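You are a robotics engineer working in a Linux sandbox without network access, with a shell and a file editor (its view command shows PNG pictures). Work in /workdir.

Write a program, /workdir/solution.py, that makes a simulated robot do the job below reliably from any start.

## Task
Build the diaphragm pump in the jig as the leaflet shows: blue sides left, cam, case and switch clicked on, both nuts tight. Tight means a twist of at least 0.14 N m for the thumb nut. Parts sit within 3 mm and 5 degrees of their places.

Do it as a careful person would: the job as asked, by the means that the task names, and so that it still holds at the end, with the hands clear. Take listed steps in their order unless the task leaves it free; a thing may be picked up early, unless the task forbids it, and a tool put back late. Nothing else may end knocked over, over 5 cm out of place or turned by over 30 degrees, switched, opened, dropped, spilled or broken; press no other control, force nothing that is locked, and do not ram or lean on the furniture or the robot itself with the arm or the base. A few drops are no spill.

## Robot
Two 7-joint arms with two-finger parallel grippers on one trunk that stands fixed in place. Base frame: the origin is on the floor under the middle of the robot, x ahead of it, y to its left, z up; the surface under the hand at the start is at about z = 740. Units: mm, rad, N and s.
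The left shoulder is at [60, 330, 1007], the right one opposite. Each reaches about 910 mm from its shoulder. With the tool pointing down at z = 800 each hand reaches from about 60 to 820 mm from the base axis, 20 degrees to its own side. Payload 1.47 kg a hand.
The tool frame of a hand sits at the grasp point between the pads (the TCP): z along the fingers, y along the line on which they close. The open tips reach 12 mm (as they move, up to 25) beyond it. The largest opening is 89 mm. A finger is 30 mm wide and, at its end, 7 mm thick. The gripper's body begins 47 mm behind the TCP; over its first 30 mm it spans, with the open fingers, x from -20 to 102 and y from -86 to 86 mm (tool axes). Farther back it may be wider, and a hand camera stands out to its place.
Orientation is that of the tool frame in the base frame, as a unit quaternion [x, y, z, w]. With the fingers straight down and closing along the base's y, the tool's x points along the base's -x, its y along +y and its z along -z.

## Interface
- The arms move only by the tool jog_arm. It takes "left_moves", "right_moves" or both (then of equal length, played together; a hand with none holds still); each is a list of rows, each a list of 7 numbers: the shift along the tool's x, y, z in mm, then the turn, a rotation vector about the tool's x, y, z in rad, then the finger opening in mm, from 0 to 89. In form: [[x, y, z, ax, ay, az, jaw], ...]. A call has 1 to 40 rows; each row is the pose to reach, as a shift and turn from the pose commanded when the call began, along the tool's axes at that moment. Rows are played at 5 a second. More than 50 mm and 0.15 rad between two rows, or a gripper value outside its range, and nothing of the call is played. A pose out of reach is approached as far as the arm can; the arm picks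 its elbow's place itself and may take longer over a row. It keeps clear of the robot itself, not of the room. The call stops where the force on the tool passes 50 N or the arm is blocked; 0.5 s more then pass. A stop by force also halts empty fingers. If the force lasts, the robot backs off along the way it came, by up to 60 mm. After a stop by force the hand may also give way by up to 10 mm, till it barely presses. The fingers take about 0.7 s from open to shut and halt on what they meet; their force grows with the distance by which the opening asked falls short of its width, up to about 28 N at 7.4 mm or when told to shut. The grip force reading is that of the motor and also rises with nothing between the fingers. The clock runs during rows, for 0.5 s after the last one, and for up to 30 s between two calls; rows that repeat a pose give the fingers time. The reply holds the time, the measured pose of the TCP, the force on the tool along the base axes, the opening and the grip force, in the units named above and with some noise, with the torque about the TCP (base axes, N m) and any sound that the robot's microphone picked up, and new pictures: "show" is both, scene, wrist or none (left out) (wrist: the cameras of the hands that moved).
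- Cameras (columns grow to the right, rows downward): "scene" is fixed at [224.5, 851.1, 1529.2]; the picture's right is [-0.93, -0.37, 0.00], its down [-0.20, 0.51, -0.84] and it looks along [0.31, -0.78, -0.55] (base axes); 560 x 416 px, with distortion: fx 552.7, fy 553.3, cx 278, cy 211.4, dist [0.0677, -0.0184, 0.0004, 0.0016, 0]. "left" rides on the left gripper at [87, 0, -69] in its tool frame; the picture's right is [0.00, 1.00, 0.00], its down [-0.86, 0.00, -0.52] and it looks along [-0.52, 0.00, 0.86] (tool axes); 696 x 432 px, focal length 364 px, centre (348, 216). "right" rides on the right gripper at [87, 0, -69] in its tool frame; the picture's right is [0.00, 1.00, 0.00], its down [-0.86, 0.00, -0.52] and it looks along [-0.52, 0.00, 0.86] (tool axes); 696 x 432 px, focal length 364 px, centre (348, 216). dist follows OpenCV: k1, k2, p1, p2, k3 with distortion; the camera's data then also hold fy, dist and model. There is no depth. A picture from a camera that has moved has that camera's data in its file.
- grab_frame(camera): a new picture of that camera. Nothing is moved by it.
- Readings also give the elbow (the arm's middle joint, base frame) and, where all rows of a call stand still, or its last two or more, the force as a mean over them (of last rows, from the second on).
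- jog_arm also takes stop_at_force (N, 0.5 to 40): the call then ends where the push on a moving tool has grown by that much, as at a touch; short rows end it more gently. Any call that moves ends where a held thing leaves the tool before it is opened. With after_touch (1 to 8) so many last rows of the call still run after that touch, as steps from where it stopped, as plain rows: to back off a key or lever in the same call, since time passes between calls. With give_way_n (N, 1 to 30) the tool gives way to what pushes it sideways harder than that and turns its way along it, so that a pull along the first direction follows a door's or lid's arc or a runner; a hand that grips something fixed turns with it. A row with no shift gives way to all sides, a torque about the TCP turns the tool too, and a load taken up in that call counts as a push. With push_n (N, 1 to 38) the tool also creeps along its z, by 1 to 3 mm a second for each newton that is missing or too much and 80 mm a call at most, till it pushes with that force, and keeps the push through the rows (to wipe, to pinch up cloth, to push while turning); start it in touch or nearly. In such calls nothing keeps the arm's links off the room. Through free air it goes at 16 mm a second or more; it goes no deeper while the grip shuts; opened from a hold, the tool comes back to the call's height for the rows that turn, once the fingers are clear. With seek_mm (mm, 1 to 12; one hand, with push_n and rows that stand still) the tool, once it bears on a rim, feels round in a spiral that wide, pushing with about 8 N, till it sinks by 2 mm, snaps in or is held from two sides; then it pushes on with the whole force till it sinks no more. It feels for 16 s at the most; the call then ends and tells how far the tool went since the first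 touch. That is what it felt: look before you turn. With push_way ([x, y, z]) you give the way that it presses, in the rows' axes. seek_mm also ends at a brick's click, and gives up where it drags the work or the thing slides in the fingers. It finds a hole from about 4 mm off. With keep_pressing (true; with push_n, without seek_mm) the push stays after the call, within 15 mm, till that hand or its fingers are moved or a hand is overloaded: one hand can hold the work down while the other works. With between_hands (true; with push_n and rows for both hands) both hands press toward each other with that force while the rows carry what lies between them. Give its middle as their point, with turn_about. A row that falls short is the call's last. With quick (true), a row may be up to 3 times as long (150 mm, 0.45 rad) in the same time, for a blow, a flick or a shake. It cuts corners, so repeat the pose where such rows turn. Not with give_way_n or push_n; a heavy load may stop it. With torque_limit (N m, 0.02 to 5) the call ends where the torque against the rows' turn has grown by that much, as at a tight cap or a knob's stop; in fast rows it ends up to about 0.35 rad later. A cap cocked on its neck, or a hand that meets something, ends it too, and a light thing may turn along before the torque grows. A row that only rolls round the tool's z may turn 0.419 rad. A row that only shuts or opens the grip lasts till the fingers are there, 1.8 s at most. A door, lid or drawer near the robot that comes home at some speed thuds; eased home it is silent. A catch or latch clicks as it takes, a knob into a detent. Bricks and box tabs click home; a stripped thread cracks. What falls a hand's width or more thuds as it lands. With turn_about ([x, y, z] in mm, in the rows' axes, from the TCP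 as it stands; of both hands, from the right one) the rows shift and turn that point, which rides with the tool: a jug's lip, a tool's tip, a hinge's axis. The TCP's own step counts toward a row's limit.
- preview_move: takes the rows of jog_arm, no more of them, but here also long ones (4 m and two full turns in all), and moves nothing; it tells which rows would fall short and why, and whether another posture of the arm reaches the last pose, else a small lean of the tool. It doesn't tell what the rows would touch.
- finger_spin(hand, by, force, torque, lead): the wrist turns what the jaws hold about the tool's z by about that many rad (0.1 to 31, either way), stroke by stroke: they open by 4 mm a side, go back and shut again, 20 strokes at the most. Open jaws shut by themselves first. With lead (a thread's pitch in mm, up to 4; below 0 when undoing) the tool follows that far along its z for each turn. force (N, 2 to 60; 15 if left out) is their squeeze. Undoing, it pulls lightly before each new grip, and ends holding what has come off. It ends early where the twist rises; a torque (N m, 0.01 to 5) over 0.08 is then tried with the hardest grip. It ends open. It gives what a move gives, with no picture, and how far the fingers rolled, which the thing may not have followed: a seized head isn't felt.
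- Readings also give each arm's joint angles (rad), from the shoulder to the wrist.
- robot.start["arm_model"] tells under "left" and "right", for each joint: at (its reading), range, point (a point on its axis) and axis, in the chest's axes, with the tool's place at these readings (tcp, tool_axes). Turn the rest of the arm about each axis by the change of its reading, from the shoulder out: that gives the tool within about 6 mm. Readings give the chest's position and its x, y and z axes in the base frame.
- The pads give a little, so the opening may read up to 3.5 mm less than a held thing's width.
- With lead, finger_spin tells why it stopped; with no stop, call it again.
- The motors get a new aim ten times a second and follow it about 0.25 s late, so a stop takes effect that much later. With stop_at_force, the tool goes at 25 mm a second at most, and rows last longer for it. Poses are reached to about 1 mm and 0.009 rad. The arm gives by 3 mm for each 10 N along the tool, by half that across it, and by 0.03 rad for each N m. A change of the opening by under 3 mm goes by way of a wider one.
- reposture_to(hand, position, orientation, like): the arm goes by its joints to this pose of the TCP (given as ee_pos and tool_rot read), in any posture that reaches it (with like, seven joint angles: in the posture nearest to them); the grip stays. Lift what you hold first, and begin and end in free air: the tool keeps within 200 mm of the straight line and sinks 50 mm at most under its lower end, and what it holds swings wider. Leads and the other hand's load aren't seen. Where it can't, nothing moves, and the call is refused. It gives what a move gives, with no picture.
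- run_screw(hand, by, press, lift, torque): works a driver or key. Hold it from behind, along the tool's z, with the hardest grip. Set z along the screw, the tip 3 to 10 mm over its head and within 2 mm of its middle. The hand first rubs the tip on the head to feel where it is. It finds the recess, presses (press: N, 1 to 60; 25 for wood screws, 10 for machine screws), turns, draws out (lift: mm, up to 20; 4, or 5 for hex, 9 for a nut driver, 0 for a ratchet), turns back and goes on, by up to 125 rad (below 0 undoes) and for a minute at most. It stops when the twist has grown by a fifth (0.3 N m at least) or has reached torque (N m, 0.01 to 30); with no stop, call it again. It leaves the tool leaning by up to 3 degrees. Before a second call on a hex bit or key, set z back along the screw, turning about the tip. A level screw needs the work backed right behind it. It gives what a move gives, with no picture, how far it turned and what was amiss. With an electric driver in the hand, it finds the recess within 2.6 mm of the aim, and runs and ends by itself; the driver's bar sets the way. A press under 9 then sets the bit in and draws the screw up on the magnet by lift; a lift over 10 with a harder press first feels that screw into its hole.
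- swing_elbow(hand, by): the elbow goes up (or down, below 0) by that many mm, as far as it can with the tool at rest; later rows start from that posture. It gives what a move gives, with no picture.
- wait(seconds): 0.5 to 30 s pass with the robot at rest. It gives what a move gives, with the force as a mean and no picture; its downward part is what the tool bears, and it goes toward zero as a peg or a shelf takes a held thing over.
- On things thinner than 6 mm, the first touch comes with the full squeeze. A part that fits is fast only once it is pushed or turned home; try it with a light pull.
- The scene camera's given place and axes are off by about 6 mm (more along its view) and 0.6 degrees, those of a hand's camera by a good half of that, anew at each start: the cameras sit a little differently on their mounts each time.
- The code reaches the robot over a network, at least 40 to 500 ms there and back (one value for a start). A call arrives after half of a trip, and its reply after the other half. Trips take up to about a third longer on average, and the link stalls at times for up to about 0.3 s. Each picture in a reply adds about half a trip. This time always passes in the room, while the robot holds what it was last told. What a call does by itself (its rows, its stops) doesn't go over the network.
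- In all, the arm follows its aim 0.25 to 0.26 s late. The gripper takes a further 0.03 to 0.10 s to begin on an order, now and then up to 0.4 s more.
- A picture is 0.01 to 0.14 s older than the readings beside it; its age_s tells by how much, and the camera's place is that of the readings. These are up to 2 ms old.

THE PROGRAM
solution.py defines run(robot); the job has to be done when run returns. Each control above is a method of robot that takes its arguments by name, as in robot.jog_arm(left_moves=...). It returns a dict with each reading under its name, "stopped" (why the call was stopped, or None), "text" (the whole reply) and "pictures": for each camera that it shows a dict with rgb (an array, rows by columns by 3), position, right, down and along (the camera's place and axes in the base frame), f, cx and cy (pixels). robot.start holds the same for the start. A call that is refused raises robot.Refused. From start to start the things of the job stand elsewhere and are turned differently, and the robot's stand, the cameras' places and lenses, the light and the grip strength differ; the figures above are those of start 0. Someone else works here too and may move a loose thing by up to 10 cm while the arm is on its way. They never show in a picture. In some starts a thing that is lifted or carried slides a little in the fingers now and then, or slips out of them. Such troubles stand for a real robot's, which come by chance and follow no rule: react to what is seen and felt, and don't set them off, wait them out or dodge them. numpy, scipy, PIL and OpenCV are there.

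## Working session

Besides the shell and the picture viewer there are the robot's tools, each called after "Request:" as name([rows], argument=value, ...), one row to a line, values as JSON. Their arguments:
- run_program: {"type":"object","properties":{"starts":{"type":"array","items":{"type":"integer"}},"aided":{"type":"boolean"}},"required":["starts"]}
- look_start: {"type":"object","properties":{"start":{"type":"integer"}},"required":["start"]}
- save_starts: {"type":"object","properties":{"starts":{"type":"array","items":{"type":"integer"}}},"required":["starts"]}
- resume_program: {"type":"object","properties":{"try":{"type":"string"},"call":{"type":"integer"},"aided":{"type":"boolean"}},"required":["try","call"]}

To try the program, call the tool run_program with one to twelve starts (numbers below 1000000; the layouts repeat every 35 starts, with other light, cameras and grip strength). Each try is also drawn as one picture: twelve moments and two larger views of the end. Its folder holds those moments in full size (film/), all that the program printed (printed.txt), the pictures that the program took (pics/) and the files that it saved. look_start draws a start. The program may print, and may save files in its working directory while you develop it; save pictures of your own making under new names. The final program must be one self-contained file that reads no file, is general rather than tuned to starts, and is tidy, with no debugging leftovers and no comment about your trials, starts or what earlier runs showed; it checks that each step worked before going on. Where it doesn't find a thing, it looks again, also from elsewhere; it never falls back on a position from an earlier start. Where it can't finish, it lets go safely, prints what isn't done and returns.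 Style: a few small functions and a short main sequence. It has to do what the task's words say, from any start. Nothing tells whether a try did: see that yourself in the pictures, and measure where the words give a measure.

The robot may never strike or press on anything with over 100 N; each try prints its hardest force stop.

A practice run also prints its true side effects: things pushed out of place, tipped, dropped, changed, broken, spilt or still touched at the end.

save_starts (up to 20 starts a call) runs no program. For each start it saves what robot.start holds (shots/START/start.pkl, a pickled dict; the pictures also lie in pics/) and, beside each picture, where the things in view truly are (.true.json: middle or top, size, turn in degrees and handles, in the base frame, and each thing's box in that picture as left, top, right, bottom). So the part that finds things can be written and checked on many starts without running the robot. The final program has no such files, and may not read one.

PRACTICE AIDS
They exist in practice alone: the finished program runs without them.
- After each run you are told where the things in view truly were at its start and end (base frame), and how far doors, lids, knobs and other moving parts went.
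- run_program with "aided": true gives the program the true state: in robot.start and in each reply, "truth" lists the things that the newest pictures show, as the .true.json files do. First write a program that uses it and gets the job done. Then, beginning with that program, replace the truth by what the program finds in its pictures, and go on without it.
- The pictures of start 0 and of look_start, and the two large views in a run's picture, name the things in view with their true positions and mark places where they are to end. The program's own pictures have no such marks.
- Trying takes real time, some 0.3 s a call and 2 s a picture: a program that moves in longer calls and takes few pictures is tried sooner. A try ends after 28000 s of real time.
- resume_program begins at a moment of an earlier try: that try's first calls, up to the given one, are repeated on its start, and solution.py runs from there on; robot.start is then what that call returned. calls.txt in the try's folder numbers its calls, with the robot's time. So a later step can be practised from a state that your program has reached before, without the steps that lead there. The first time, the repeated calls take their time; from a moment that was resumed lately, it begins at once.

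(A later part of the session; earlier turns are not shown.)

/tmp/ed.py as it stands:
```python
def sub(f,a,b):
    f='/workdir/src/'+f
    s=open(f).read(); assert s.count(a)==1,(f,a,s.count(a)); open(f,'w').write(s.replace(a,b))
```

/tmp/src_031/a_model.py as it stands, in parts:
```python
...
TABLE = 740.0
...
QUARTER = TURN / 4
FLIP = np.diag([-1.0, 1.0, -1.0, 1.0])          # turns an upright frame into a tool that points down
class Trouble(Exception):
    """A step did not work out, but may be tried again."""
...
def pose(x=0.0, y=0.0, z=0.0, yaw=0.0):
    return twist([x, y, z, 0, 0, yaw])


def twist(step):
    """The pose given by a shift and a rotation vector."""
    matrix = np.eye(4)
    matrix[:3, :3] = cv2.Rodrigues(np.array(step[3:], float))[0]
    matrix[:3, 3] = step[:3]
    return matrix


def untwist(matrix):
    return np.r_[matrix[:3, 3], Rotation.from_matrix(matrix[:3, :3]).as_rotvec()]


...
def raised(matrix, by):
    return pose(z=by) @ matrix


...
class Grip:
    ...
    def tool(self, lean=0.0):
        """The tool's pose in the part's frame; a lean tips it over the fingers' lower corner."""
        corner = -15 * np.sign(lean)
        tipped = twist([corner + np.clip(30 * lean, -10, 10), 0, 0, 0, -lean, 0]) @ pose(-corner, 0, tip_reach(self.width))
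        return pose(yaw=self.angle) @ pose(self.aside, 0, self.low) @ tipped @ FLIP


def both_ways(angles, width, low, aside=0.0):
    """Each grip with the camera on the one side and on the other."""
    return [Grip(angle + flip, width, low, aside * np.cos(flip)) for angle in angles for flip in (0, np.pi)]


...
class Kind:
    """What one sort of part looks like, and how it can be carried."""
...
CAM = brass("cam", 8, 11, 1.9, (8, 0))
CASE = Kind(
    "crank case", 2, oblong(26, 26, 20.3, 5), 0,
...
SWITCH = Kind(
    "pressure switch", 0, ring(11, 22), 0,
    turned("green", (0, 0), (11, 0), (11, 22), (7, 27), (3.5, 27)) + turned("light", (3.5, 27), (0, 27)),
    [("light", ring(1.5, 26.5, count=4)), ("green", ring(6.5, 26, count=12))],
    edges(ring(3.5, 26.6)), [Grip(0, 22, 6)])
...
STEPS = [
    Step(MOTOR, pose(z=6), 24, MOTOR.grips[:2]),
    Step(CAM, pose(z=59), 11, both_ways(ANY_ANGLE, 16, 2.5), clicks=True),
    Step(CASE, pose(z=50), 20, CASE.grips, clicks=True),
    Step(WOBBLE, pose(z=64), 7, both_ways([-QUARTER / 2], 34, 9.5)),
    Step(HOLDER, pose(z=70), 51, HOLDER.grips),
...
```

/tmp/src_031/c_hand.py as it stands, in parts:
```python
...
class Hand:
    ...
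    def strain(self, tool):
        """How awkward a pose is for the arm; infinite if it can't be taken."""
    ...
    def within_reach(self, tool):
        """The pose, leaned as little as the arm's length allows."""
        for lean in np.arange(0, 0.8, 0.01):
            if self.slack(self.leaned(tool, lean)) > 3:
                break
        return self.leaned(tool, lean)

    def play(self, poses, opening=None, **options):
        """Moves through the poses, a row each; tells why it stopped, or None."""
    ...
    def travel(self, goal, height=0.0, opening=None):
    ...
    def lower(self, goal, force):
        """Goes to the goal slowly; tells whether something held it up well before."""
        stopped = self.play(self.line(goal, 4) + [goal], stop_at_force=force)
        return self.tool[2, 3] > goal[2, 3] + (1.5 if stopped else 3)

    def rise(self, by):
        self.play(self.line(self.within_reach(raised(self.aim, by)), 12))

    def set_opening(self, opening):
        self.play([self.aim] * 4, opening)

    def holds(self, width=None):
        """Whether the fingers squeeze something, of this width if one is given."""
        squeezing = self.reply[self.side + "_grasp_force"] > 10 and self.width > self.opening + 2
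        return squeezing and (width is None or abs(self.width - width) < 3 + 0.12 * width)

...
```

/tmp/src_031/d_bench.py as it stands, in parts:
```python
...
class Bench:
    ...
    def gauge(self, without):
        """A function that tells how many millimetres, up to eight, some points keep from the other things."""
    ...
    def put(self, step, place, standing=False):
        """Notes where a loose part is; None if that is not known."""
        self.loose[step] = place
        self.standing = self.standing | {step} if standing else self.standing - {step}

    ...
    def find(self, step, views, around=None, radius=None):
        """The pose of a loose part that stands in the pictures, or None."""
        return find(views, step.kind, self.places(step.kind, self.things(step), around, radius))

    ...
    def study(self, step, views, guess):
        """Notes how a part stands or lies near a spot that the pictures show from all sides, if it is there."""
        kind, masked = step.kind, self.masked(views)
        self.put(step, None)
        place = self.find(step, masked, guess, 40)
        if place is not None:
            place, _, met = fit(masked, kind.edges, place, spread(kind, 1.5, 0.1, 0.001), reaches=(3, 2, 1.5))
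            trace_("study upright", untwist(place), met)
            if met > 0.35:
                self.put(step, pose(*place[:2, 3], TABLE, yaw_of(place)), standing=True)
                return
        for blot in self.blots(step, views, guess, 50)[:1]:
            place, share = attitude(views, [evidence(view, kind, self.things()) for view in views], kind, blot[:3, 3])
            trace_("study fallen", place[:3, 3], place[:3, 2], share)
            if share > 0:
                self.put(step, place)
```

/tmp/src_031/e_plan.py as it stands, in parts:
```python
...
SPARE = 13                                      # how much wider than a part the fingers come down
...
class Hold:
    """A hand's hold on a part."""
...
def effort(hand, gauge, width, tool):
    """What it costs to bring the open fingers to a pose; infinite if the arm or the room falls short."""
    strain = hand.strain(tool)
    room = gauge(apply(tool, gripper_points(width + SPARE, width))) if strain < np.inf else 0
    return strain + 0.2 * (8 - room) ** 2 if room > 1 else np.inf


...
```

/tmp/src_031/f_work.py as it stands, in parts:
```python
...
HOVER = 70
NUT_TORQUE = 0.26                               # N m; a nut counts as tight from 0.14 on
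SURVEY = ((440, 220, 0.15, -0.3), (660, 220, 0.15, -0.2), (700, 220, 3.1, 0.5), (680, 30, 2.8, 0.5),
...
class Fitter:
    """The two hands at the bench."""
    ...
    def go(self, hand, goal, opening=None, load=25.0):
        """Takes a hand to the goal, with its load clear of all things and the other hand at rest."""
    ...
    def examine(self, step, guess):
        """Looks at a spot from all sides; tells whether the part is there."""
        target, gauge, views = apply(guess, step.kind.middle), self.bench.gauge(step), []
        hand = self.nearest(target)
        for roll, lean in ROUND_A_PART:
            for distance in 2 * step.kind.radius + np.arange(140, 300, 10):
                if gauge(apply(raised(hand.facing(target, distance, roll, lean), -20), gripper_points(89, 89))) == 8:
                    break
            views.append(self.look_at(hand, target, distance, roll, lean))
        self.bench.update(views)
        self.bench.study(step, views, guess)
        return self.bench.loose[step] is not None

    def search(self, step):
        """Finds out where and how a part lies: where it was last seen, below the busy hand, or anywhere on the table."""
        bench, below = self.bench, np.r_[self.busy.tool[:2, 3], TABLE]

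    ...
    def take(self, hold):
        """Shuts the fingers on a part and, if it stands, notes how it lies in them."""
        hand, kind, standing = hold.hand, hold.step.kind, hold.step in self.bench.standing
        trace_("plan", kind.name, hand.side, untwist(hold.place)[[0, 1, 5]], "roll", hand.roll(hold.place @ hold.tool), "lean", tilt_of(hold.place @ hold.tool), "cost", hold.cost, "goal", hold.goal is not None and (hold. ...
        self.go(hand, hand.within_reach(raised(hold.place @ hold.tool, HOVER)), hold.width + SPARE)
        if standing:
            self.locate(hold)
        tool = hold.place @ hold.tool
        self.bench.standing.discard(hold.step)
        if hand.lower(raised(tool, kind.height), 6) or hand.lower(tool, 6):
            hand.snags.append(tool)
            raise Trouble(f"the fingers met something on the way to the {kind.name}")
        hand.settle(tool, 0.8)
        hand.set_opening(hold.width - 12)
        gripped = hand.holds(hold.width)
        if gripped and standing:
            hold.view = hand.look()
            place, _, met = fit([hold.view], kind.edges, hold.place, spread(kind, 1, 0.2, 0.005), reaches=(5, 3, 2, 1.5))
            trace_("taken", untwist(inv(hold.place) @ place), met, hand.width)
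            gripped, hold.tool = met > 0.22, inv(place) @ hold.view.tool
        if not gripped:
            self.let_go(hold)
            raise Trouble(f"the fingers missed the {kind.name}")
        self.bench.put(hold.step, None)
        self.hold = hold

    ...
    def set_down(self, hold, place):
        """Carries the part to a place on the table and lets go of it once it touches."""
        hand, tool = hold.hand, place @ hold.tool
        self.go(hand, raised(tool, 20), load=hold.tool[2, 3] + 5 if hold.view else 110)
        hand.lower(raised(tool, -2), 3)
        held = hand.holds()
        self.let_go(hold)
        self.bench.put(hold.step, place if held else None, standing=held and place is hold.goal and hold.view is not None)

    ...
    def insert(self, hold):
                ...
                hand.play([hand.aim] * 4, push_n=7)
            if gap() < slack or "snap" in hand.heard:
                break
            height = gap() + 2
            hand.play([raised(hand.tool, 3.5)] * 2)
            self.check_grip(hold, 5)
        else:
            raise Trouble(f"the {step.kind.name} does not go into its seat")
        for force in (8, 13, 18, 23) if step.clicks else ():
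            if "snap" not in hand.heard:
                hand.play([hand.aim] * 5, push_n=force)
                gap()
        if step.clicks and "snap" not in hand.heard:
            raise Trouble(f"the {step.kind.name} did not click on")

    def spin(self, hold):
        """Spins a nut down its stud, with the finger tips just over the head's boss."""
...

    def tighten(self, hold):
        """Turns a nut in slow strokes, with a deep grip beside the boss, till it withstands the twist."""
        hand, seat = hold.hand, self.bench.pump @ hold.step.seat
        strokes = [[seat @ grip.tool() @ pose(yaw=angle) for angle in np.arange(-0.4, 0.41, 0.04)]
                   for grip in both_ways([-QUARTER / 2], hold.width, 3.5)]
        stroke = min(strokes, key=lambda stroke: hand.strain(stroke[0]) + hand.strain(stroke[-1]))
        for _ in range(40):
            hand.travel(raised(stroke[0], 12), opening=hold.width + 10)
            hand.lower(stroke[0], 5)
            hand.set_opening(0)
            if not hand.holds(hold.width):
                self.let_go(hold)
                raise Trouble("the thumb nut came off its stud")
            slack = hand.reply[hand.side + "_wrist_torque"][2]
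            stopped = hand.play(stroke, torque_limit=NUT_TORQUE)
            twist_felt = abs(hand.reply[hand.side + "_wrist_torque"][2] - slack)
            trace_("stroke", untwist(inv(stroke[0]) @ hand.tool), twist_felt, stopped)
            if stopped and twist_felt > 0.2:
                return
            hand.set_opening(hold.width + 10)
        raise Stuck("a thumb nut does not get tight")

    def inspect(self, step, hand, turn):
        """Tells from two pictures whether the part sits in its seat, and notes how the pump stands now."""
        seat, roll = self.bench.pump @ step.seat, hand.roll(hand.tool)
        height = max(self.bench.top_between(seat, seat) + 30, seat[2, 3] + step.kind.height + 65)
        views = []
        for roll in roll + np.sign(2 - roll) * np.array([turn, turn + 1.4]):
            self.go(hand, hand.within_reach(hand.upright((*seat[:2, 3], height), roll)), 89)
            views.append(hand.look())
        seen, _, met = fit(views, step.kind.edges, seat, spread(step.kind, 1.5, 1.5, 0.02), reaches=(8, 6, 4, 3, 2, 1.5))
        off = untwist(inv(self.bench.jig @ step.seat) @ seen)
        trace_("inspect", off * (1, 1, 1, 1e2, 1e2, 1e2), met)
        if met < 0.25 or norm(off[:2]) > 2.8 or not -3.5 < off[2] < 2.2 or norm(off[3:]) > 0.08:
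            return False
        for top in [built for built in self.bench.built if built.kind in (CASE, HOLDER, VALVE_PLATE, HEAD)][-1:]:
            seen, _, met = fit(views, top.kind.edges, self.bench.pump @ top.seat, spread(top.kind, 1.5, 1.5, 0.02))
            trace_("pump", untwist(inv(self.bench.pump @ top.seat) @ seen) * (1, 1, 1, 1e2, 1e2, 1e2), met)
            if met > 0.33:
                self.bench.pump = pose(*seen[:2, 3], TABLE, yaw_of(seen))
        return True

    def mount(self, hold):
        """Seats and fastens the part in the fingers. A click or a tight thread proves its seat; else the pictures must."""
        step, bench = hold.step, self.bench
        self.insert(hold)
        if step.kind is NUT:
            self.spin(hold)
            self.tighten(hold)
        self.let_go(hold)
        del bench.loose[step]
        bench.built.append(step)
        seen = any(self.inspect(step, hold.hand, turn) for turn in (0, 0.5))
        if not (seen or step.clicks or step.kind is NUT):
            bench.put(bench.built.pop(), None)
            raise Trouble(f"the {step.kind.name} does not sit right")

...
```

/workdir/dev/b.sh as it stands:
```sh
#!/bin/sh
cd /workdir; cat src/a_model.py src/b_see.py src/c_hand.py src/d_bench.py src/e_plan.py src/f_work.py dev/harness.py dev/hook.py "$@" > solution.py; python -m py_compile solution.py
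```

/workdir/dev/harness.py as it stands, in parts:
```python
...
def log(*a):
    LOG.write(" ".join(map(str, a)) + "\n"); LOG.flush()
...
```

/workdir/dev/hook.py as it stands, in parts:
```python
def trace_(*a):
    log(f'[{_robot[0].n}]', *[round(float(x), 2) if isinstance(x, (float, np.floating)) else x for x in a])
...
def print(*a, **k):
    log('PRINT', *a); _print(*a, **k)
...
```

```bash
cd /workdir && grep finger_spin runs/031_start16/log.txt | cut -c1-230; cat > dev/mis.sh <<'E'
#!/bin/sh
# mis.sh RUN_startS from to : the log between two steps, short
awk "/saved step$2 /{f=1} /saved step$3 /{f=0} f" /workdir/runs/$1/log.txt | sed 's/stops so far: [0-9]*, the hardest at [0-9]* N//; s/; the commanded pose.*//; s/joints \[.*joints allow a turn about the tool.s z of: [^]]*]//' | grep -v -E "^   view|stop_at_force.: 6\} pos.*\| *$|\] gap|\] pump" | cut -c1-${4:-190}
E
chmod +x dev/mis.sh; dev/mis.sh 031_start15 2 3
```

```text
   #397 t836 finger_spin right {'by': 13, 'lead': 0.8, 'force': 25, 'torque': 0.26} pos [640.9  -6.1 888.6] F [-0.5 -0.4  0.6] T [ 0.03 -0.04  0.01] w 32.9 g 0.0 | fingers rolled: 13.003 strokes: 5
   #403 t889 finger_spin right {'by': 13, 'lead': 0.1, 'force': 25, 'torque': 0.26} pos [641.4  -5.5 884.7] F [ 0.4  0.1 -1.4] T [0.03 0.   0.02] w 32.9 g 0.0 | fingers rolled: 13.003 strokes: 5
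   #409 t945 finger_spin right {'by': 13, 'lead': 0.1, 'force': 25, 'torque': 0.26} pos [642.2  -5.3 884.6] F [0.4 0.5 0.8] T [-0.03  0.    0.  ] w 32.8 g 0.1 | fingers rolled: 13.003 strokes: 5
   #415 t1016 finger_spin right {'by': 13, 'lead': 0.1, 'force': 25, 'torque': 0.26} pos [642.8  -6.2 885.8] F [ 0.4 -0.2  0.1] T [ 0.01 -0.02 -0.01] w 33.5 g 0.0 | fingers rolled: 13.003 strokes: 6
   #418 t1077 finger_spin right {'by': 13, 'lead': 0.1, 'force': 25, 'torque': 0.26} pos [641.9  -6.7 885.9] F [-0.6  0.  -0.3] T [ 0.02 -0.01  0.  ] w 32.6 g 0.0 | fingers rolled: 13.003 strokes: 6
== saved step2 at call 133
[134] plan crank case left [593.48 174.88   0.3 ] roll 2.15 lean 0.0 cost 0.73 goal False
[137] hover [-0.01 -0.06 -0.05 -0.   -0.    0.  ] [0.66, 0.66]
[142] taken [ 0.46 -0.64 -0.22 -0.   -0.    0.  ] 0.78 52.1
   #143 t347 jog_arm left {} pos [606.   39.8 854. ] F [-0.4 -0.7  0.5] T [ 0.04 -0.07  0.01] w 39.9 g 0.0 | stopped in row 10 (left hand): the held thing left the tool
TRAVEL FAILED left goal [610.16  25.4  846.82] roll 2.079162251369182 tilt 0.0049510406767492845 at [606.   39.8 854. ] 2.084649999877635 0.006324976999570211  stopped in row 10 (left hand):
PRINT Mishap: the left hand was stopped on its way.
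   TRUTH {'name': 'red outlet valve', 'centre': [553.0, 140.0, 749.0], 'size': [14.0, 14.0, 16.0], 'yaw': 28.0, 'tilt': 68, 'foot_top_z': [737.0, 760.0]}
   TRUTH {'name': 'crank case', 'centre': [557.0, 147.0, 780.0], 'size': [52.0, 52.0, 71.0], 'yaw': 148.0, 'tilt': 12, 'foot_top_z': [740.0, 820.0]}
[150] blot [552. 144. 740.] 0.46
[162] blot [550. 144. 740.] 0.48
[162] study fallen [554.46 143.1  742.8 ] [0.07 0.07 1.  ] 0.6
[162] plan crank case left [554.46 143.1    0.98] roll 1.33 lean 0.0 cost 29.64 goal (array([390.87, -95.35, 742.8 ]), np.float64(1.0))
   #166 t432 jog_arm left {'stop_at_force': 6} pos [558.4 147.9 771.9] F [-1.1 -0.5  0.7] T [ 0.03  0.01 -0.02] w 64.3 g 0.0 | stopped in row 6 (left hand): the force on the tool changed by 
PRINT Mishap: the fingers met something on the way to the crank case.
   TRUTH {'name': 'crank case', 'centre': [555.0, 144.0, 779.0], 'size': [52.0, 52.0, 71.0], 'yaw': 147.0, 'tilt': 9, 'foot_top_z': [740.0, 818.0]}
[179] blot [550. 142. 740.] 0.46
[179] study fallen [552.06 141.26 742.74] [0.06 0.07 1.  ] 0.59
[179] plan crank case left [552.06 141.26  -2.15] roll 4.49 lean 0.0 cost 30.81 goal (array([389.5 , -93.95, 742.74]), np.float64(1.0))
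   #182 t492 jog_arm left {'stop_at_force': 6} pos [553.7 142.4 770.4] F [-0.4 -0.3  1.3] T [-0.02  0.06  0.01] w 64.7 g 0.1 | stopped in row 7 (left hand): the force on the tool changed by 
PRINT Mishap: the fingers met something on the way to the crank case.
[196] study upright [554.31 141.8  740.01   0.     0.     1.03] 0.2
[196] blot [550. 142. 740.] 0.46
[196] study fallen [552.67 140.74 743.16] [0.07 0.1  0.99] 0.6
[196] plan crank case right [552.67 140.74   1.02] roll 2.88 lean 0.0 cost 30.76 goal (array([409.05, -94.99, 743.16]), np.float64(0.99))
   #201 t584 jog_arm right {'stop_at_force': 6} pos [549.9 137.  770.6] F [-0.5  0.8  0. ] T [-0.01  0.02  0.01] w 65.0 g 0.0 | stopped in row 6 (right hand): the force on the tool changed b
PRINT Mishap: the fingers met something on the way to the crank case.
[215] study upright [554.3  141.69 739.95  -0.     0.     1.03] 0.21
[215] blot [550. 142. 740.] 0.46
[215] study fallen [552.78 141.3  742.58] [0.06 0.06 1.  ] 0.59
[215] plan crank case left [552.78 141.3   -2.11] roll 1.41 lean 0.0 cost 32.46 goal (array([390.78, -95.3 , 742.58]), np.float64(1.0))
   #219 t659 jog_arm left {'stop_at_force': 6} pos [547.4 132.1 770. ] F [-1.8 -0.9  1.3] T [ 0.05 -0.03  0.02] w 64.6 g 0.1 | stopped in row 7 (left hand): the force on the tool changed by 
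PRINT Mishap: the fingers met something on the way to the crank case.
   TRUTH {'name': 'red outlet valve', 'centre': [555.0, 141.0, 749.0], 'size': [14.0, 14.0, 16.0], 'yaw': 21.0, 'tilt': 62, 'foot_top_z': [737.0, 761.0]}
[232] study upright [556.19 142.92 740.02  -0.    -0.     1.04] 0.19
[232] blot [552. 144. 740.] 0.46
[232] study fallen [555.51 142.35 741.65] [0.03 0.05 1.  ] 0.58
[232] plan crank case right [555.51 142.35  -2.13] roll 2.89 lean 0.0 cost 33.32 goal (array([409.6 , -94.86, 741.65]), np.float64(1.0))
   #237 t736 jog_arm right {'stop_at_force': 6} pos [560.  147.8 770.3] F [-0.6 -0.3 -0.4] T [ 0.02  0.04 -0.03] w 65.0 g 0.1 | stopped in row 7 (right hand): the force on the tool changed b
PRINT Mishap: the fingers met something on the way to the crank case.
[251] study upright [556.25 143.04 740.    -0.     0.     1.04] 0.21
[251] blot [552. 144. 740.] 0.46
[251] study fallen [553.98 142.67 743.9 ] [0.1  0.07 0.99] 0.58
[251] plan crank case left [553.98 142.67   1.02] roll 4.52 lean 0.0 cost 35.2 goal (array([389.63, -93.57, 743.9 ]), np.float64(0.99))
   #254 t802 jog_arm left {'stop_at_force': 6} pos [558.4 147.4 769.5] F [-0.6  0.4  1. ] T [ 0.01  0.   -0.02] w 65.9 g 0.1 | stopped in row 7 (left hand): the force on the tool changed by 
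PRINT Mishap: the fingers met something on the way to the crank case.
[268] study upright [556.97 142.92 739.96  -0.     0.     1.04] 0.22
[268] blot [552. 144. 740.] 0.46
[268] study fallen [555.97 140.25 743.99] [0.06 0.13 0.99] 0.6
[268] plan crank case left [555.97 140.25  -2.1 ] roll 1.38 lean 0.0 cost 35.59 goal (array([391.43, -95.37, 743.99]), np.float64(0.99))
   #275 t891 jog_arm left {'stop_at_force': 3} pos [382.7 -88.1 773.6] F [ 0.2 -0.3  0.9] T [-0.02  0.05  0.01] w 51.8 g 27.5 | stopped in row 7 (left hand): the force on the tool changed by
[291] study upright [391.32 -94.51 739.19   0.     0.     2.48] 0.57
[291] plan crank case left [391.32 -94.51  -0.66] roll 1.82 lean 0.0 cost 0.66 goal False
[296] hover [ 0.17 -0.48  0.01  0.   -0.    0.  ] [0.74, 0.66]
[302] taken [-0.02 -0.2  -0.23 -0.   -0.    0.  ] 0.75 51.8
[305] carried 0 0.79 51.8
   #308 t981 jog_arm left {'stop_at_force': 4} pos [610.8  24.6 822.2] F [-0.1 -1.7 -1.6] T [-0.09  0.   -0.03] w 51.8 g 27.9 | heard: snap stopped in row 7 (left hand): the force on the too
[316] inspect [ 0.08  0.17 -0.11 -0.13 -0.36  0.01] 0.72
== done crank case, cpu 176
```

```bash
cd /workdir && dev/mis.sh 031_start11 0 1 150| head -16; dev/mis.sh 031_start11 4 6 150;  dev/mis.sh 031_start3 5 6 150 | head -12; dev/mis.sh 031_start19 4 5 150 | head; grep -h carried runs/031_*/log.txt | awk '{print $3}' | sort -n | uniq -c | tr '\n' ';'; grep -c TWISTED runs/031_*/log.txt | cut -d: -f2 | tr '\n' ' '
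```

```text
== saved step0 at call 84
[85] plan motor left [713.26  89.96   0.53] roll 2.45 lean 0.0 cost 2.25 goal False
[88] hover [ 0.18 -0.94 -0.02 -0.    0.   -0.01] [0.54, 0.56]
[93] taken [-0.13  0.51  0.21  0.01  0.   -0.  ] 0.59 30.1
[96] carried -9 0.73 30.1
PRINT Mishap: the motor slid in the fingers.
   #98 t258 jog_arm left {'stop_at_force': 3} pos [713.8  89.2 799.3] F [ 1.4 -0.6 -2.9] T [-0.03  0.    0.02] w 30.1 g 27.8 | stopped in row 6 (left 
[112] study upright [714.46  88.55 739.96  -0.    -0.     0.53] 0.53
[112] plan motor left [714.46  88.55   0.53] roll 2.45 lean 0.0 cost 2.31 goal False
[115] hover [-0.06 -0.07 -0.04 -0.    0.    0.01] [0.56, 0.59]
[120] taken [0.05 0.56 0.14 0.01 0.   0.  ] 0.61 29.8
[123] carried 0 0.79 29.8
   #128 t329 jog_arm left {'stop_at_force': 4} pos [659.7 -25.3 801. ] F [-0.2 -0.8 -0.3] T [-0.01  0.03  0.01] w 29.8 g 27.7 | 
[136] inspect [-0.98 -0.95  0.1  -1.34  1.76 -0.41] 0.67
== done motor, cpu 12
== saved step4 at call 238
[238] plan diaphragm holder right [499.78  83.54   1.26] roll 1.07 lean 0.0 cost 1.06 goal False
[241] hover [-0.77  0.12  0.09 -0.    0.   -0.  ] [0.86, 0.86]
[246] taken [ 0.2   0.48  0.25 -0.    0.    0.02] 0.86 52.2
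[249] carried -14 0.5 52.1
PRINT Mishap: the diaphragm holder slid in the fingers.
   #251 t605 jog_arm right {'stop_at_force': 3} pos [499.1  82.9 772.7] F [-0.5 -0.5  1.3] T [-0.04  0.03 -0.01] w 52.1 g 28.0 | stopped in row 6 (rig
[267] study upright [499.18  83.51 740.32  -0.     0.     1.25] 0.82
[267] plan diaphragm holder right [499.18  83.51   1.25] roll 1.08 lean 0.0 cost 1.06 goal False
[272] hover [-0.14  0.16  0.11 -0.    0.   -0.  ] [0.86, 0.91]
[277] taken [-0.61  0.    0.24 -0.    0.    0.  ] 0.83 52.1
[280] carried 0 0.91 52.1
   #283 t694 jog_arm right {'stop_at_force': 4} pos [659.6 -24.3 835.8] F [ 0.7 -0.3  3.1] T [-0.04  0.06  0.05] w 52.1 g 28.4 | 
[291] inspect [-0.8   0.73  0.42  0.08 -0.36 -0.01] 0.78
== done diaphragm holder, cpu 12
== saved step5 at call 291
[291] plan valve plate right [ 560.95 -227.83    1.13] roll 0.65 lean 0.0 cost 1.1 goal False
[294] hover [-0.03 -0.08  0.09 -0.    0.   -0.  ] [0.88, 0.9]
PRINT Mishap: the fingers missed the valve plate.
[312] blot [ 512. -232.  740.] 0.23
[312] study fallen [ 501.79 -234.99  740.27] [-0.01  0.    1.  ] 0.41
[312] plan valve plate right [ 501.79 -234.99    1.1 ] roll 2.24 lean 0.0 cost 30.14 goal (array([ 460.23, -104.72,  740.27]), np.float64(1.0))
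   #318 t797 jog_arm right {'stop_at_force': 3} pos [ 451.2 -106.8  765.7] F [-0.4 -0.1  0.2] T [ 0.    0.01 -0.02] w 52.1 g 28.8 | stopped in row 7 (
[334] study upright [ 460.94 -104.33  740.03    0.     -0.      0.26] 0.84
[334] plan valve plate right [ 460.94 -104.33    0.26] roll 1.82 lean 0.0 cost 1.0 goal False
[337] hover [-0.24 -0.03  0.04 -0.    0.   -0.  ] [0.89, 0.9]
[343] taken [ 0.25 -0.08  0.13 -0.    0.   -0.  ] 0.79 51.8
[346] carried 0 0.94 51.8
   #351 t879 jog_arm right {'stop_at_force': 4} pos [659.7 -24.3 848.5] F [0.9 0.8 1.9] T [ 0.04  0.1  -0.03] w 51.8 g 27.8 | 
[359] inspect [-0.26  0.01  0.66  0.12 -0.04  0.44] 0.77
== done valve plate, cpu 31
== saved step5 at call 203
[203] plan valve plate left [415.55 -69.56  -2.1 ] roll 0.32 lean 0.0 cost 0.85 goal False
[206] hover [-0.08 -0.58 -0.05  0.   -0.   -0.  ] [0.95, 0.92]
[212] taken [ 0.06 -0.3  -0.21 -0.   -0.   -0.  ] 0.88 52.2
   #213 t432 jog_arm left {} pos [565.7   6.7 897.9] F [ 0.6 -0.1  0.1] T [-0.07  0.04 -0.02] w 40.0 g 0.1 | heard: thud stopped in row 27 (left hand)
TRAVEL FAILED left goal [609.91  26.75 891.51] roll 2.0824872566291845 tilt 0.000720077064331061 at [565.7   6.7 897.9] 1.6716650664507937 0.005655482
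PRINT Mishap: the left hand was stopped on its way.
[219] blot [536.  -8. 740.] 0.29
[232] study upright [536.31  -6.66 739.81  -0.    -0.    -0.8 ] 0.81
[232] plan valve plate right [536.31  -6.66  -0.8 ] roll 2.96 lean 0.6 cost 5.28 goal (array([330.21,  25.06, 740.  ]), np.float64(1.0))
[235] hover [ 0.2  -0.    0.05  0.   -0.   -0.  ] [0.88, 0.85]
[241] taken [ 0.34 -0.13  0.12  0.   -0.   -0.  ] 0.9 52.0
== saved step4 at call 184
[184] plan diaphragm holder left [727.36 317.99   0.04] roll 1.63 lean 0.0 cost 0.77 goal False
[187] hover [ 0.17  0.33  0.09  0.   -0.   -0.  ] [0.87, 0.89]
[193] taken [ 0.1  -0.47  0.2   0.   -0.   -0.  ] 0.86 51.8
[196] carried -15 0.75 51.8
PRINT Mishap: the diaphragm holder slid in the fingers.
   #198 t420 jog_arm left {'stop_at_force': 3} pos [727.3 320.  772.1] F [-0.3  1.1  0.1] T [-0.03 -0.04  0.  ] w 51.8 g 27.2 | stopped in row 6 (left
[212] study upright [727.19 319.08 740.06  -0.    -0.     0.04] 0.82
[212] plan diaphragm holder left [727.19 319.08   0.04] roll 1.63 lean 0.0 cost 0.77 goal False
[215] hover [-0.04 -0.13  0.11  0.   -0.    0.  ] [0.83, 0.8]
      1 -15;      1 -14;      1 -9;      1 -7;      1 -1;    149 0;      2 1;41 41 41 41 41 41 43 41 5 41 41 41 
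```

```bash
cd /workdir && dev/mis.sh 031_start17 1 2 150 | head -40; grep -h TWISTED runs/031_*/log.txt | grep -v -E ' (892|893)\.[0-9]+ *\]' | cut -c1-130 | head -30
```

```text
== saved step1 at call 117
[133] study upright [532.82  98.24 739.95   0.    -0.    -0.  ] 0.77
[133] plan cam left [532.82  98.24  -0.  ] roll 2.05 lean 0.3 cost 13.46 goal (array([445.29, -71.86, 752.11]), np.float64(-0.17))
TWISTED left [-0.592, 1.573, 1.246, 2.499, -2.965, 1.323, 1.667] [430.82 -63.08 786.34] 3.41 1.1
   #140 t333 jog_arm left {'stop_at_force': 3} pos [428.2 -64.4 764.8] F [0.7 1.  0.7] T [-0.02 -0.02  0.01] w 15.0 g 28.2 | 
   TRUTH {'name': 'brass cam', 'centre': [445.0, -76.0, 747.0], 'size': [16.0, 16.0, 11.0], 'yaw': -122.0, 'tilt': 90, 'foot_top_z': [737.0, 758.0]}
[156] study upright [444.48 -75.12 740.    -0.    -0.     0.  ] 0.24
[156] blot [444. -76. 740.] 0.63
[156] study fallen [448.46 -79.36 747.99] [-0.78  0.63  0.  ] 0.69
[156] plan cam left [439.89 -72.47  -0.38] roll 3.28 lean 0.0 cost 6.69 goal (array([427.81, -73.31, 743.65]), np.float64(0.89))
   #164 t416 jog_arm left {'stop_at_force': 3} pos [417.8 -65.9 766.6] F [-0.5  1.   0.4] T [-0.04  0.   -0.03] w 14.8 g 27.8 | stopped in row 7 (left
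   TRUTH {'name': 'brass cam', 'centre': [427.0, -72.0, 746.0], 'size': [16.0, 16.0, 11.0], 'yaw': 169.0, 'tilt': 180, 'foot_top_z': [740.0, 751.0]}
[180] study upright [426.63 -71.53 739.73   0.     0.    -0.  ] 0.57
[180] plan cam left [426.63 -71.53  -0.2 ] roll 1.42 lean 0.0 cost 0.54 goal False
[185] hover [-0.32 -0.05  0.01  0.   -0.   -0.  ] [0.85, 0.81]
[190] taken [ 0.1  -0.44  0.06  0.   -0.   -0.  ] 0.62 15.9
   TRUTH {'name': 'brass cam', 'centre': [611.0, 26.0, 822.0], 'size': [16.0, 16.0, 11.0], 'yaw': -179.0, 'tilt': 180, 'foot_top_z': [816.0, 827.0]}
[193] carried 0 0.97 15.9
   #198 t494 jog_arm left {'stop_at_force': 4} pos [610.6  25.7 827.1] F [-0.7  0.5  0.7] T [0.01 0.02 0.02] w 15.9 g 27.7 | 
   #199 t496 jog_arm left {'push_n': 8} pos [610.9  25.3 827. ] F [-1.6  2.6  7.6] T [ 0.08  0.05 -0.01] w 15.9 g 28.0 | 
   #200 t498 jog_arm left {'push_n': 13} pos [611.1  25.  826.7] F [-3.1  3.8 13.7] T [0.11 0.12 0.  ] w 15.9 g 28.6 | 
   #201 t499 jog_arm left {'push_n': 18} pos [611.2  24.9 826.3] F [-5.9  5.4 16.3] T [ 0.12  0.17 -0.02] w 15.9 g 27.7 | 
   #202 t501 jog_arm left {'push_n': 23} pos [611.2  25.  821.3] F [-6.1  6.3 19.7] T [ 0.22  0.18 -0.04] w 15.9 g 27.7 | 
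PRINT Mishap: the cam did not click on.
   #205 t508 jog_arm left {'stop_at_force': 3} pos [427.8 -70.7 765.3] F [ 1.1 -0.3 -0.2] T [-0.03  0.    0.  ] w 15.9 g 27.6 | stopped in row 7 (left
[221] study upright [427.17 -70.92 739.87  -0.    -0.    -0.  ] 0.58
[221] plan cam left [427.17 -70.92  -0.2 ] roll 1.42 lean 0.0 cost 0.54 goal False
[226] hover [-0.07  0.02  0.01  0.   -0.    0.  ] [0.83, 0.85]
[235] taken [-0.1  -0.29  0.05  0.   -0.    0.  ] 0.62 16.0
[238] carried 0 0.97 16.0
   #243 t587 jog_arm left {'stop_at_force': 4} pos [610.3  25.7 827.2] F [ 0.4 -0.9  2.5] T [-0.02 -0.02  0.03] w 16.0 g 28.2 | 
   #244 t589 jog_arm left {'push_n': 8} pos [610.8  25.4 827.1] F [-2.4  0.7  8.3] T [ 0.06  0.06 -0.04] w 16.0 g 27.7 | 
   #245 t590 jog_arm left {'push_n': 13} pos [611.2  25.3 826.9] F [-4.6  1.5 13.7] T [0.08 0.11 0.02] w 16.0 g 27.7 | 
   #246 t592 jog_arm left {'push_n': 18} pos [611.2  25.  826.6] F [-5.9  3.8 17.6] T [0.1  0.15 0.05] w 16.0 g 27.4 | 
   #247 t594 jog_arm left {'push_n': 23} pos [611.3  25.2 821.3] F [-7.4  4.5 22.2] T [ 0.13  0.25 -0.02] w 16.0 g 28.3 | 
PRINT Mishap: the cam did not click on.
   #250 t600 jog_arm left {'stop_at_force': 3} pos [427.3 -72.2 766.2] F [-0.1 -0.6 -0.5] T [ 0.06 -0.01 -0.01] w 16.0 g 27.7 | 
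[267] study upright [427.02 -71.67 739.83   0.    -0.    -0.  ] 0.54
[267] plan cam left [427.02 -71.67  -0.2 ] roll 1.42 lean 0.0 cost 0.54 goal False
[273] hover [-0.09 -0.07  0.01  0.   -0.   -0.  ] [0.75, 0.88]
TWISTED right [-0.286, -0.485, 0.091, 2.519, 0.045, 1.11, -2.875] [ 380. -390.  960.] 0.31 0.0
TWISTED left [-0.257, -0.487, 0.059, 2.52, 0.035, 1.11, -2.862] [380. 390. 960.] 0.31 0.0
TWISTED right [-0.211, -0.494, 0.023, 2.52, 0.01, 1.115, -2.836] [ 380. -390.  960.] 0.31 0.0
TWISTED right [-0.194, -0.489, 0.009, 2.519, 0.003, 1.114, -2.826] [ 380. -390.  960.] 0.31 0.0
TWISTED right [-0.15, -0.492, -0.03, 2.52, -0.017, 1.117, -2.805] [ 380. -390.  960.] 0.31 0.0
TWISTED left [-0.176, -0.49, -0.007, 2.525, -0.003, 1.107, -2.824] [380. 390. 960.] 0.32 0.0
TWISTED left [0.089, 1.065, 0.656, 0.934, -0.586, 1.3, 0.312] [700.75  60.94 835.61] 3.23 0.0
TWISTED left [-0.024, 0.37, 0.583, 1.874, -0.33, 0.675, 0.086] [592.48  36.28 917.87] 3.02 0.3
TWISTED left [-0.216, -0.492, 0.033, 2.525, 0.014, 1.105, -2.833] [380. 390. 960.] 0.31 0.0
TWISTED right [-0.244, -0.487, 0.056, 2.522, 0.026, 1.108, -2.848] [ 380. -390.  960.] 0.32 0.0
TWISTED left [-0.592, 1.573, 1.246, 2.499, -2.965, 1.323, 1.667] [430.82 -63.08 786.34] 3.41 1.1
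TWISTED left [-1.464, -0.663, 2.142, 1.864, 0.661, 0.991, -2.164] [432.17 -69.52 837.79] 1.41 0.0
TWISTED left [-2.002, -0.911, 2.197, 1.421, 0.756, 1.196, -2.251] [610.16  25.26 842.95] 1.29 0.01
TWISTED left [-1.501, -0.775, 2.192, 1.859, 0.777, 0.948, -2.231] [432.27 -69.64 787.95] 1.41 0.01
TWISTED left [-0.581, -0.529, 0.351, 2.522, 0.19, 1.126, -2.998] [380. 390. 960.] 0.31 0.0
TWISTED right [-0.154, -0.492, -0.03, 2.524, -0.014, 1.11, -2.813] [ 380. -390.  960.] 0.32 0.0
TWISTED left [-0.286, -0.489, 0.091, 2.524, 0.047, 1.105, -2.869] [380. 390. 960.] 0.31 0.0
TWISTED left [-0.216, -0.49, 0.026, 2.52, 0.012, 1.112, -2.84] [380. 390. 960.] 0.32 0.0
```

```bash
cd /workdir && python - <<'E'
exec(open('/tmp/ed.py').read())
s=open('src/f_work.py').read()
a=s.index('    def tighten(self, hold):');b=s.index('    def inspect(self')
s=s[:a]+'''    def wring(self, hold, limit):
        """Gives a nut a slow turn with a deep grip beside the boss; tells whether it withstood this twist."""
        hand, seat = hold.hand, self.bench.pump @ hold.step.seat
        strokes = [[seat @ grip.tool() @ pose(yaw=angle) for angle in np.arange(-0.4, 0.41, 0.04)]
                   for grip in both_ways([-QUARTER / 2], hold.width, 3.5)]
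        stroke = min(strokes, key=lambda stroke: hand.strain(stroke[0]) + hand.strain(stroke[-1]))
        hand.travel(raised(stroke[0], 12))
        hand.lower(stroke[0], 5)
        hand.set_opening(0)
        gripped = hand.holds(hold.width)
        stopped = gripped and hand.play(stroke, torque_limit=limit)
        hand.set_opening(hold.width + 10)
        trace_("stroke", limit, untwist(inv(stroke[0]) @ hand.tool), stopped)
        if not gripped:
            raise Trouble("the thumb nut came off its stud")
        return "torque" in (stopped or "")

    def tighten(self, hold):
        """Runs a nut down, makes sure that it is tight and gives it a little more."""
        self.spin(hold)
        if not any(self.wring(hold, NUT_TORQUE) for _ in range(30)):
            print("Not done: a thumb nut could not be felt to be tight.")
        self.wring(hold, 1.5 * NUT_TORQUE)

'''+s[b:]
open('src/f_work.py','w').write(s)
sub('f_work.py','''            self.spin(hold)
            self.tighten(hold)
''','''            self.tighten(hold)
''')
sub('f_work.py','NUT_TORQUE = 0.26 ','NUT_TORQUE = 0.17 ')
sub('f_work.py','(8, 13, 18, 23)','(8, 13, 18)')
sub('f_work.py','''        if step.clicks and "snap" not in hand.heard:
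''','''        if step.clicks and "snap" not in hand.heard:
            if step.kind is CAM:
                hold.place, hold.tool = hold.place @ CAM_OVER, CAM_OVER @ hold.tool
''')
sub('f_work.py','load=hold.tool[2, 3] + 5 if hold.view else 110)','load=tool[2, 3] - TABLE + 5 if hold.view else 110)')
sub('f_work.py','''        self.bench.study(step, views, guess)
        return self.bench.loose[step] is not None
''','''        self.bench.study(step, views, guess)
        place = self.bench.loose[step]
        if step.kind is CAM and place is not None and place[:3, 2] @ guess[:3, 2] < -0.5:
            self.bench.put(step, place @ CAM_OVER)
        return place is not None
''')
sub('a_model.py','''CASE = Kind(''','''CAM_OVER = raised(FLIP, CAM.height)             # the cam looks the same upside down, but then it does not click
CASE = Kind(''')
sub('d_bench.py','place = self.find(step, masked, guess, 40)','place = self.find(step, masked, guess, 110)')
sub('f_work.py','''        self.go(hand, hand.within_reach(raised(hold.place @ hold.tool, HOVER)), hold.width + SPARE)
''','''        wider = not standing and effort(hand, self.bench.gauge(hold.step), hold.width + 10, hold.place @ hold.tool) < np.inf
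        self.go(hand, hand.within_reach(raised(hold.place @ hold.tool, HOVER)), hold.width + SPARE + 10 * wider)
''')
E
cat > dev/x_nut.py <<'E'

_wring = Fitter.wring
def _nuts(hand):
    r = hand.robot.grab_frame(camera=hand.side); t = r.get('truth') or []; t = t['things'] if isinstance(t, dict) else t
    log('   NUTS', [(x['centre'], x['yaw']) for x in t if x['name'] == 'thumb nut' and x['centre'][2] > 800])
def _wring2(self, hold, limit):
    if limit < 0.2: _nuts(hold.hand)
    r = _wring(self, hold, limit); _nuts(hold.hand); return r
Fitter.wring = _wring2
_fit4 = Fitter.fit_on
def _fit5(self, step):
    if step.kind is SWITCH:
        for st in STEPS[9:11]:
            log('   RECHECK'); h = Hold(self.busy, st, 22, None, None, 0)
            self.wring(h, 0.14); self.busy.rise(70)
    _fit4(self, step)
Fitter.fit_on = _fit5
E
sh dev/b.sh dev/x_nut.py; rm -rf /tmp/src_032; cp -r src /tmp/src_032; sed -n '/def spin/,/def wring/p' src/f_work.py
```

```text
    def spin(self, hold):
        """Spins a nut down its stud, with the finger tips just over the head's boss."""
        hand, seat, self.hold = hold.hand, self.bench.pump @ hold.step.seat, None
        for lead in (0.8, 0.1, 0.1, 0.1, 0.1):
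            hand.note(hand.robot.finger_spin(hand=hand.side, by=13, lead=lead, force=25, torque=NUT_TORQUE))
            hand.aim, why = hand.tool, hand.reply["stopped"] or ""
            hand.set_opening(hold.width + 10)
            if "twist" in why:
                return
            if "nothing" in why:
                raise Trouble("the thumb nut came off its stud")
            hand.settle(hand.upright((*seat[:2, 3], seat[2, 3] + 8.5 + tip_reach(hold.width)), hand.roll(hand.tool)))

    def wring(self, hold, limit):
```

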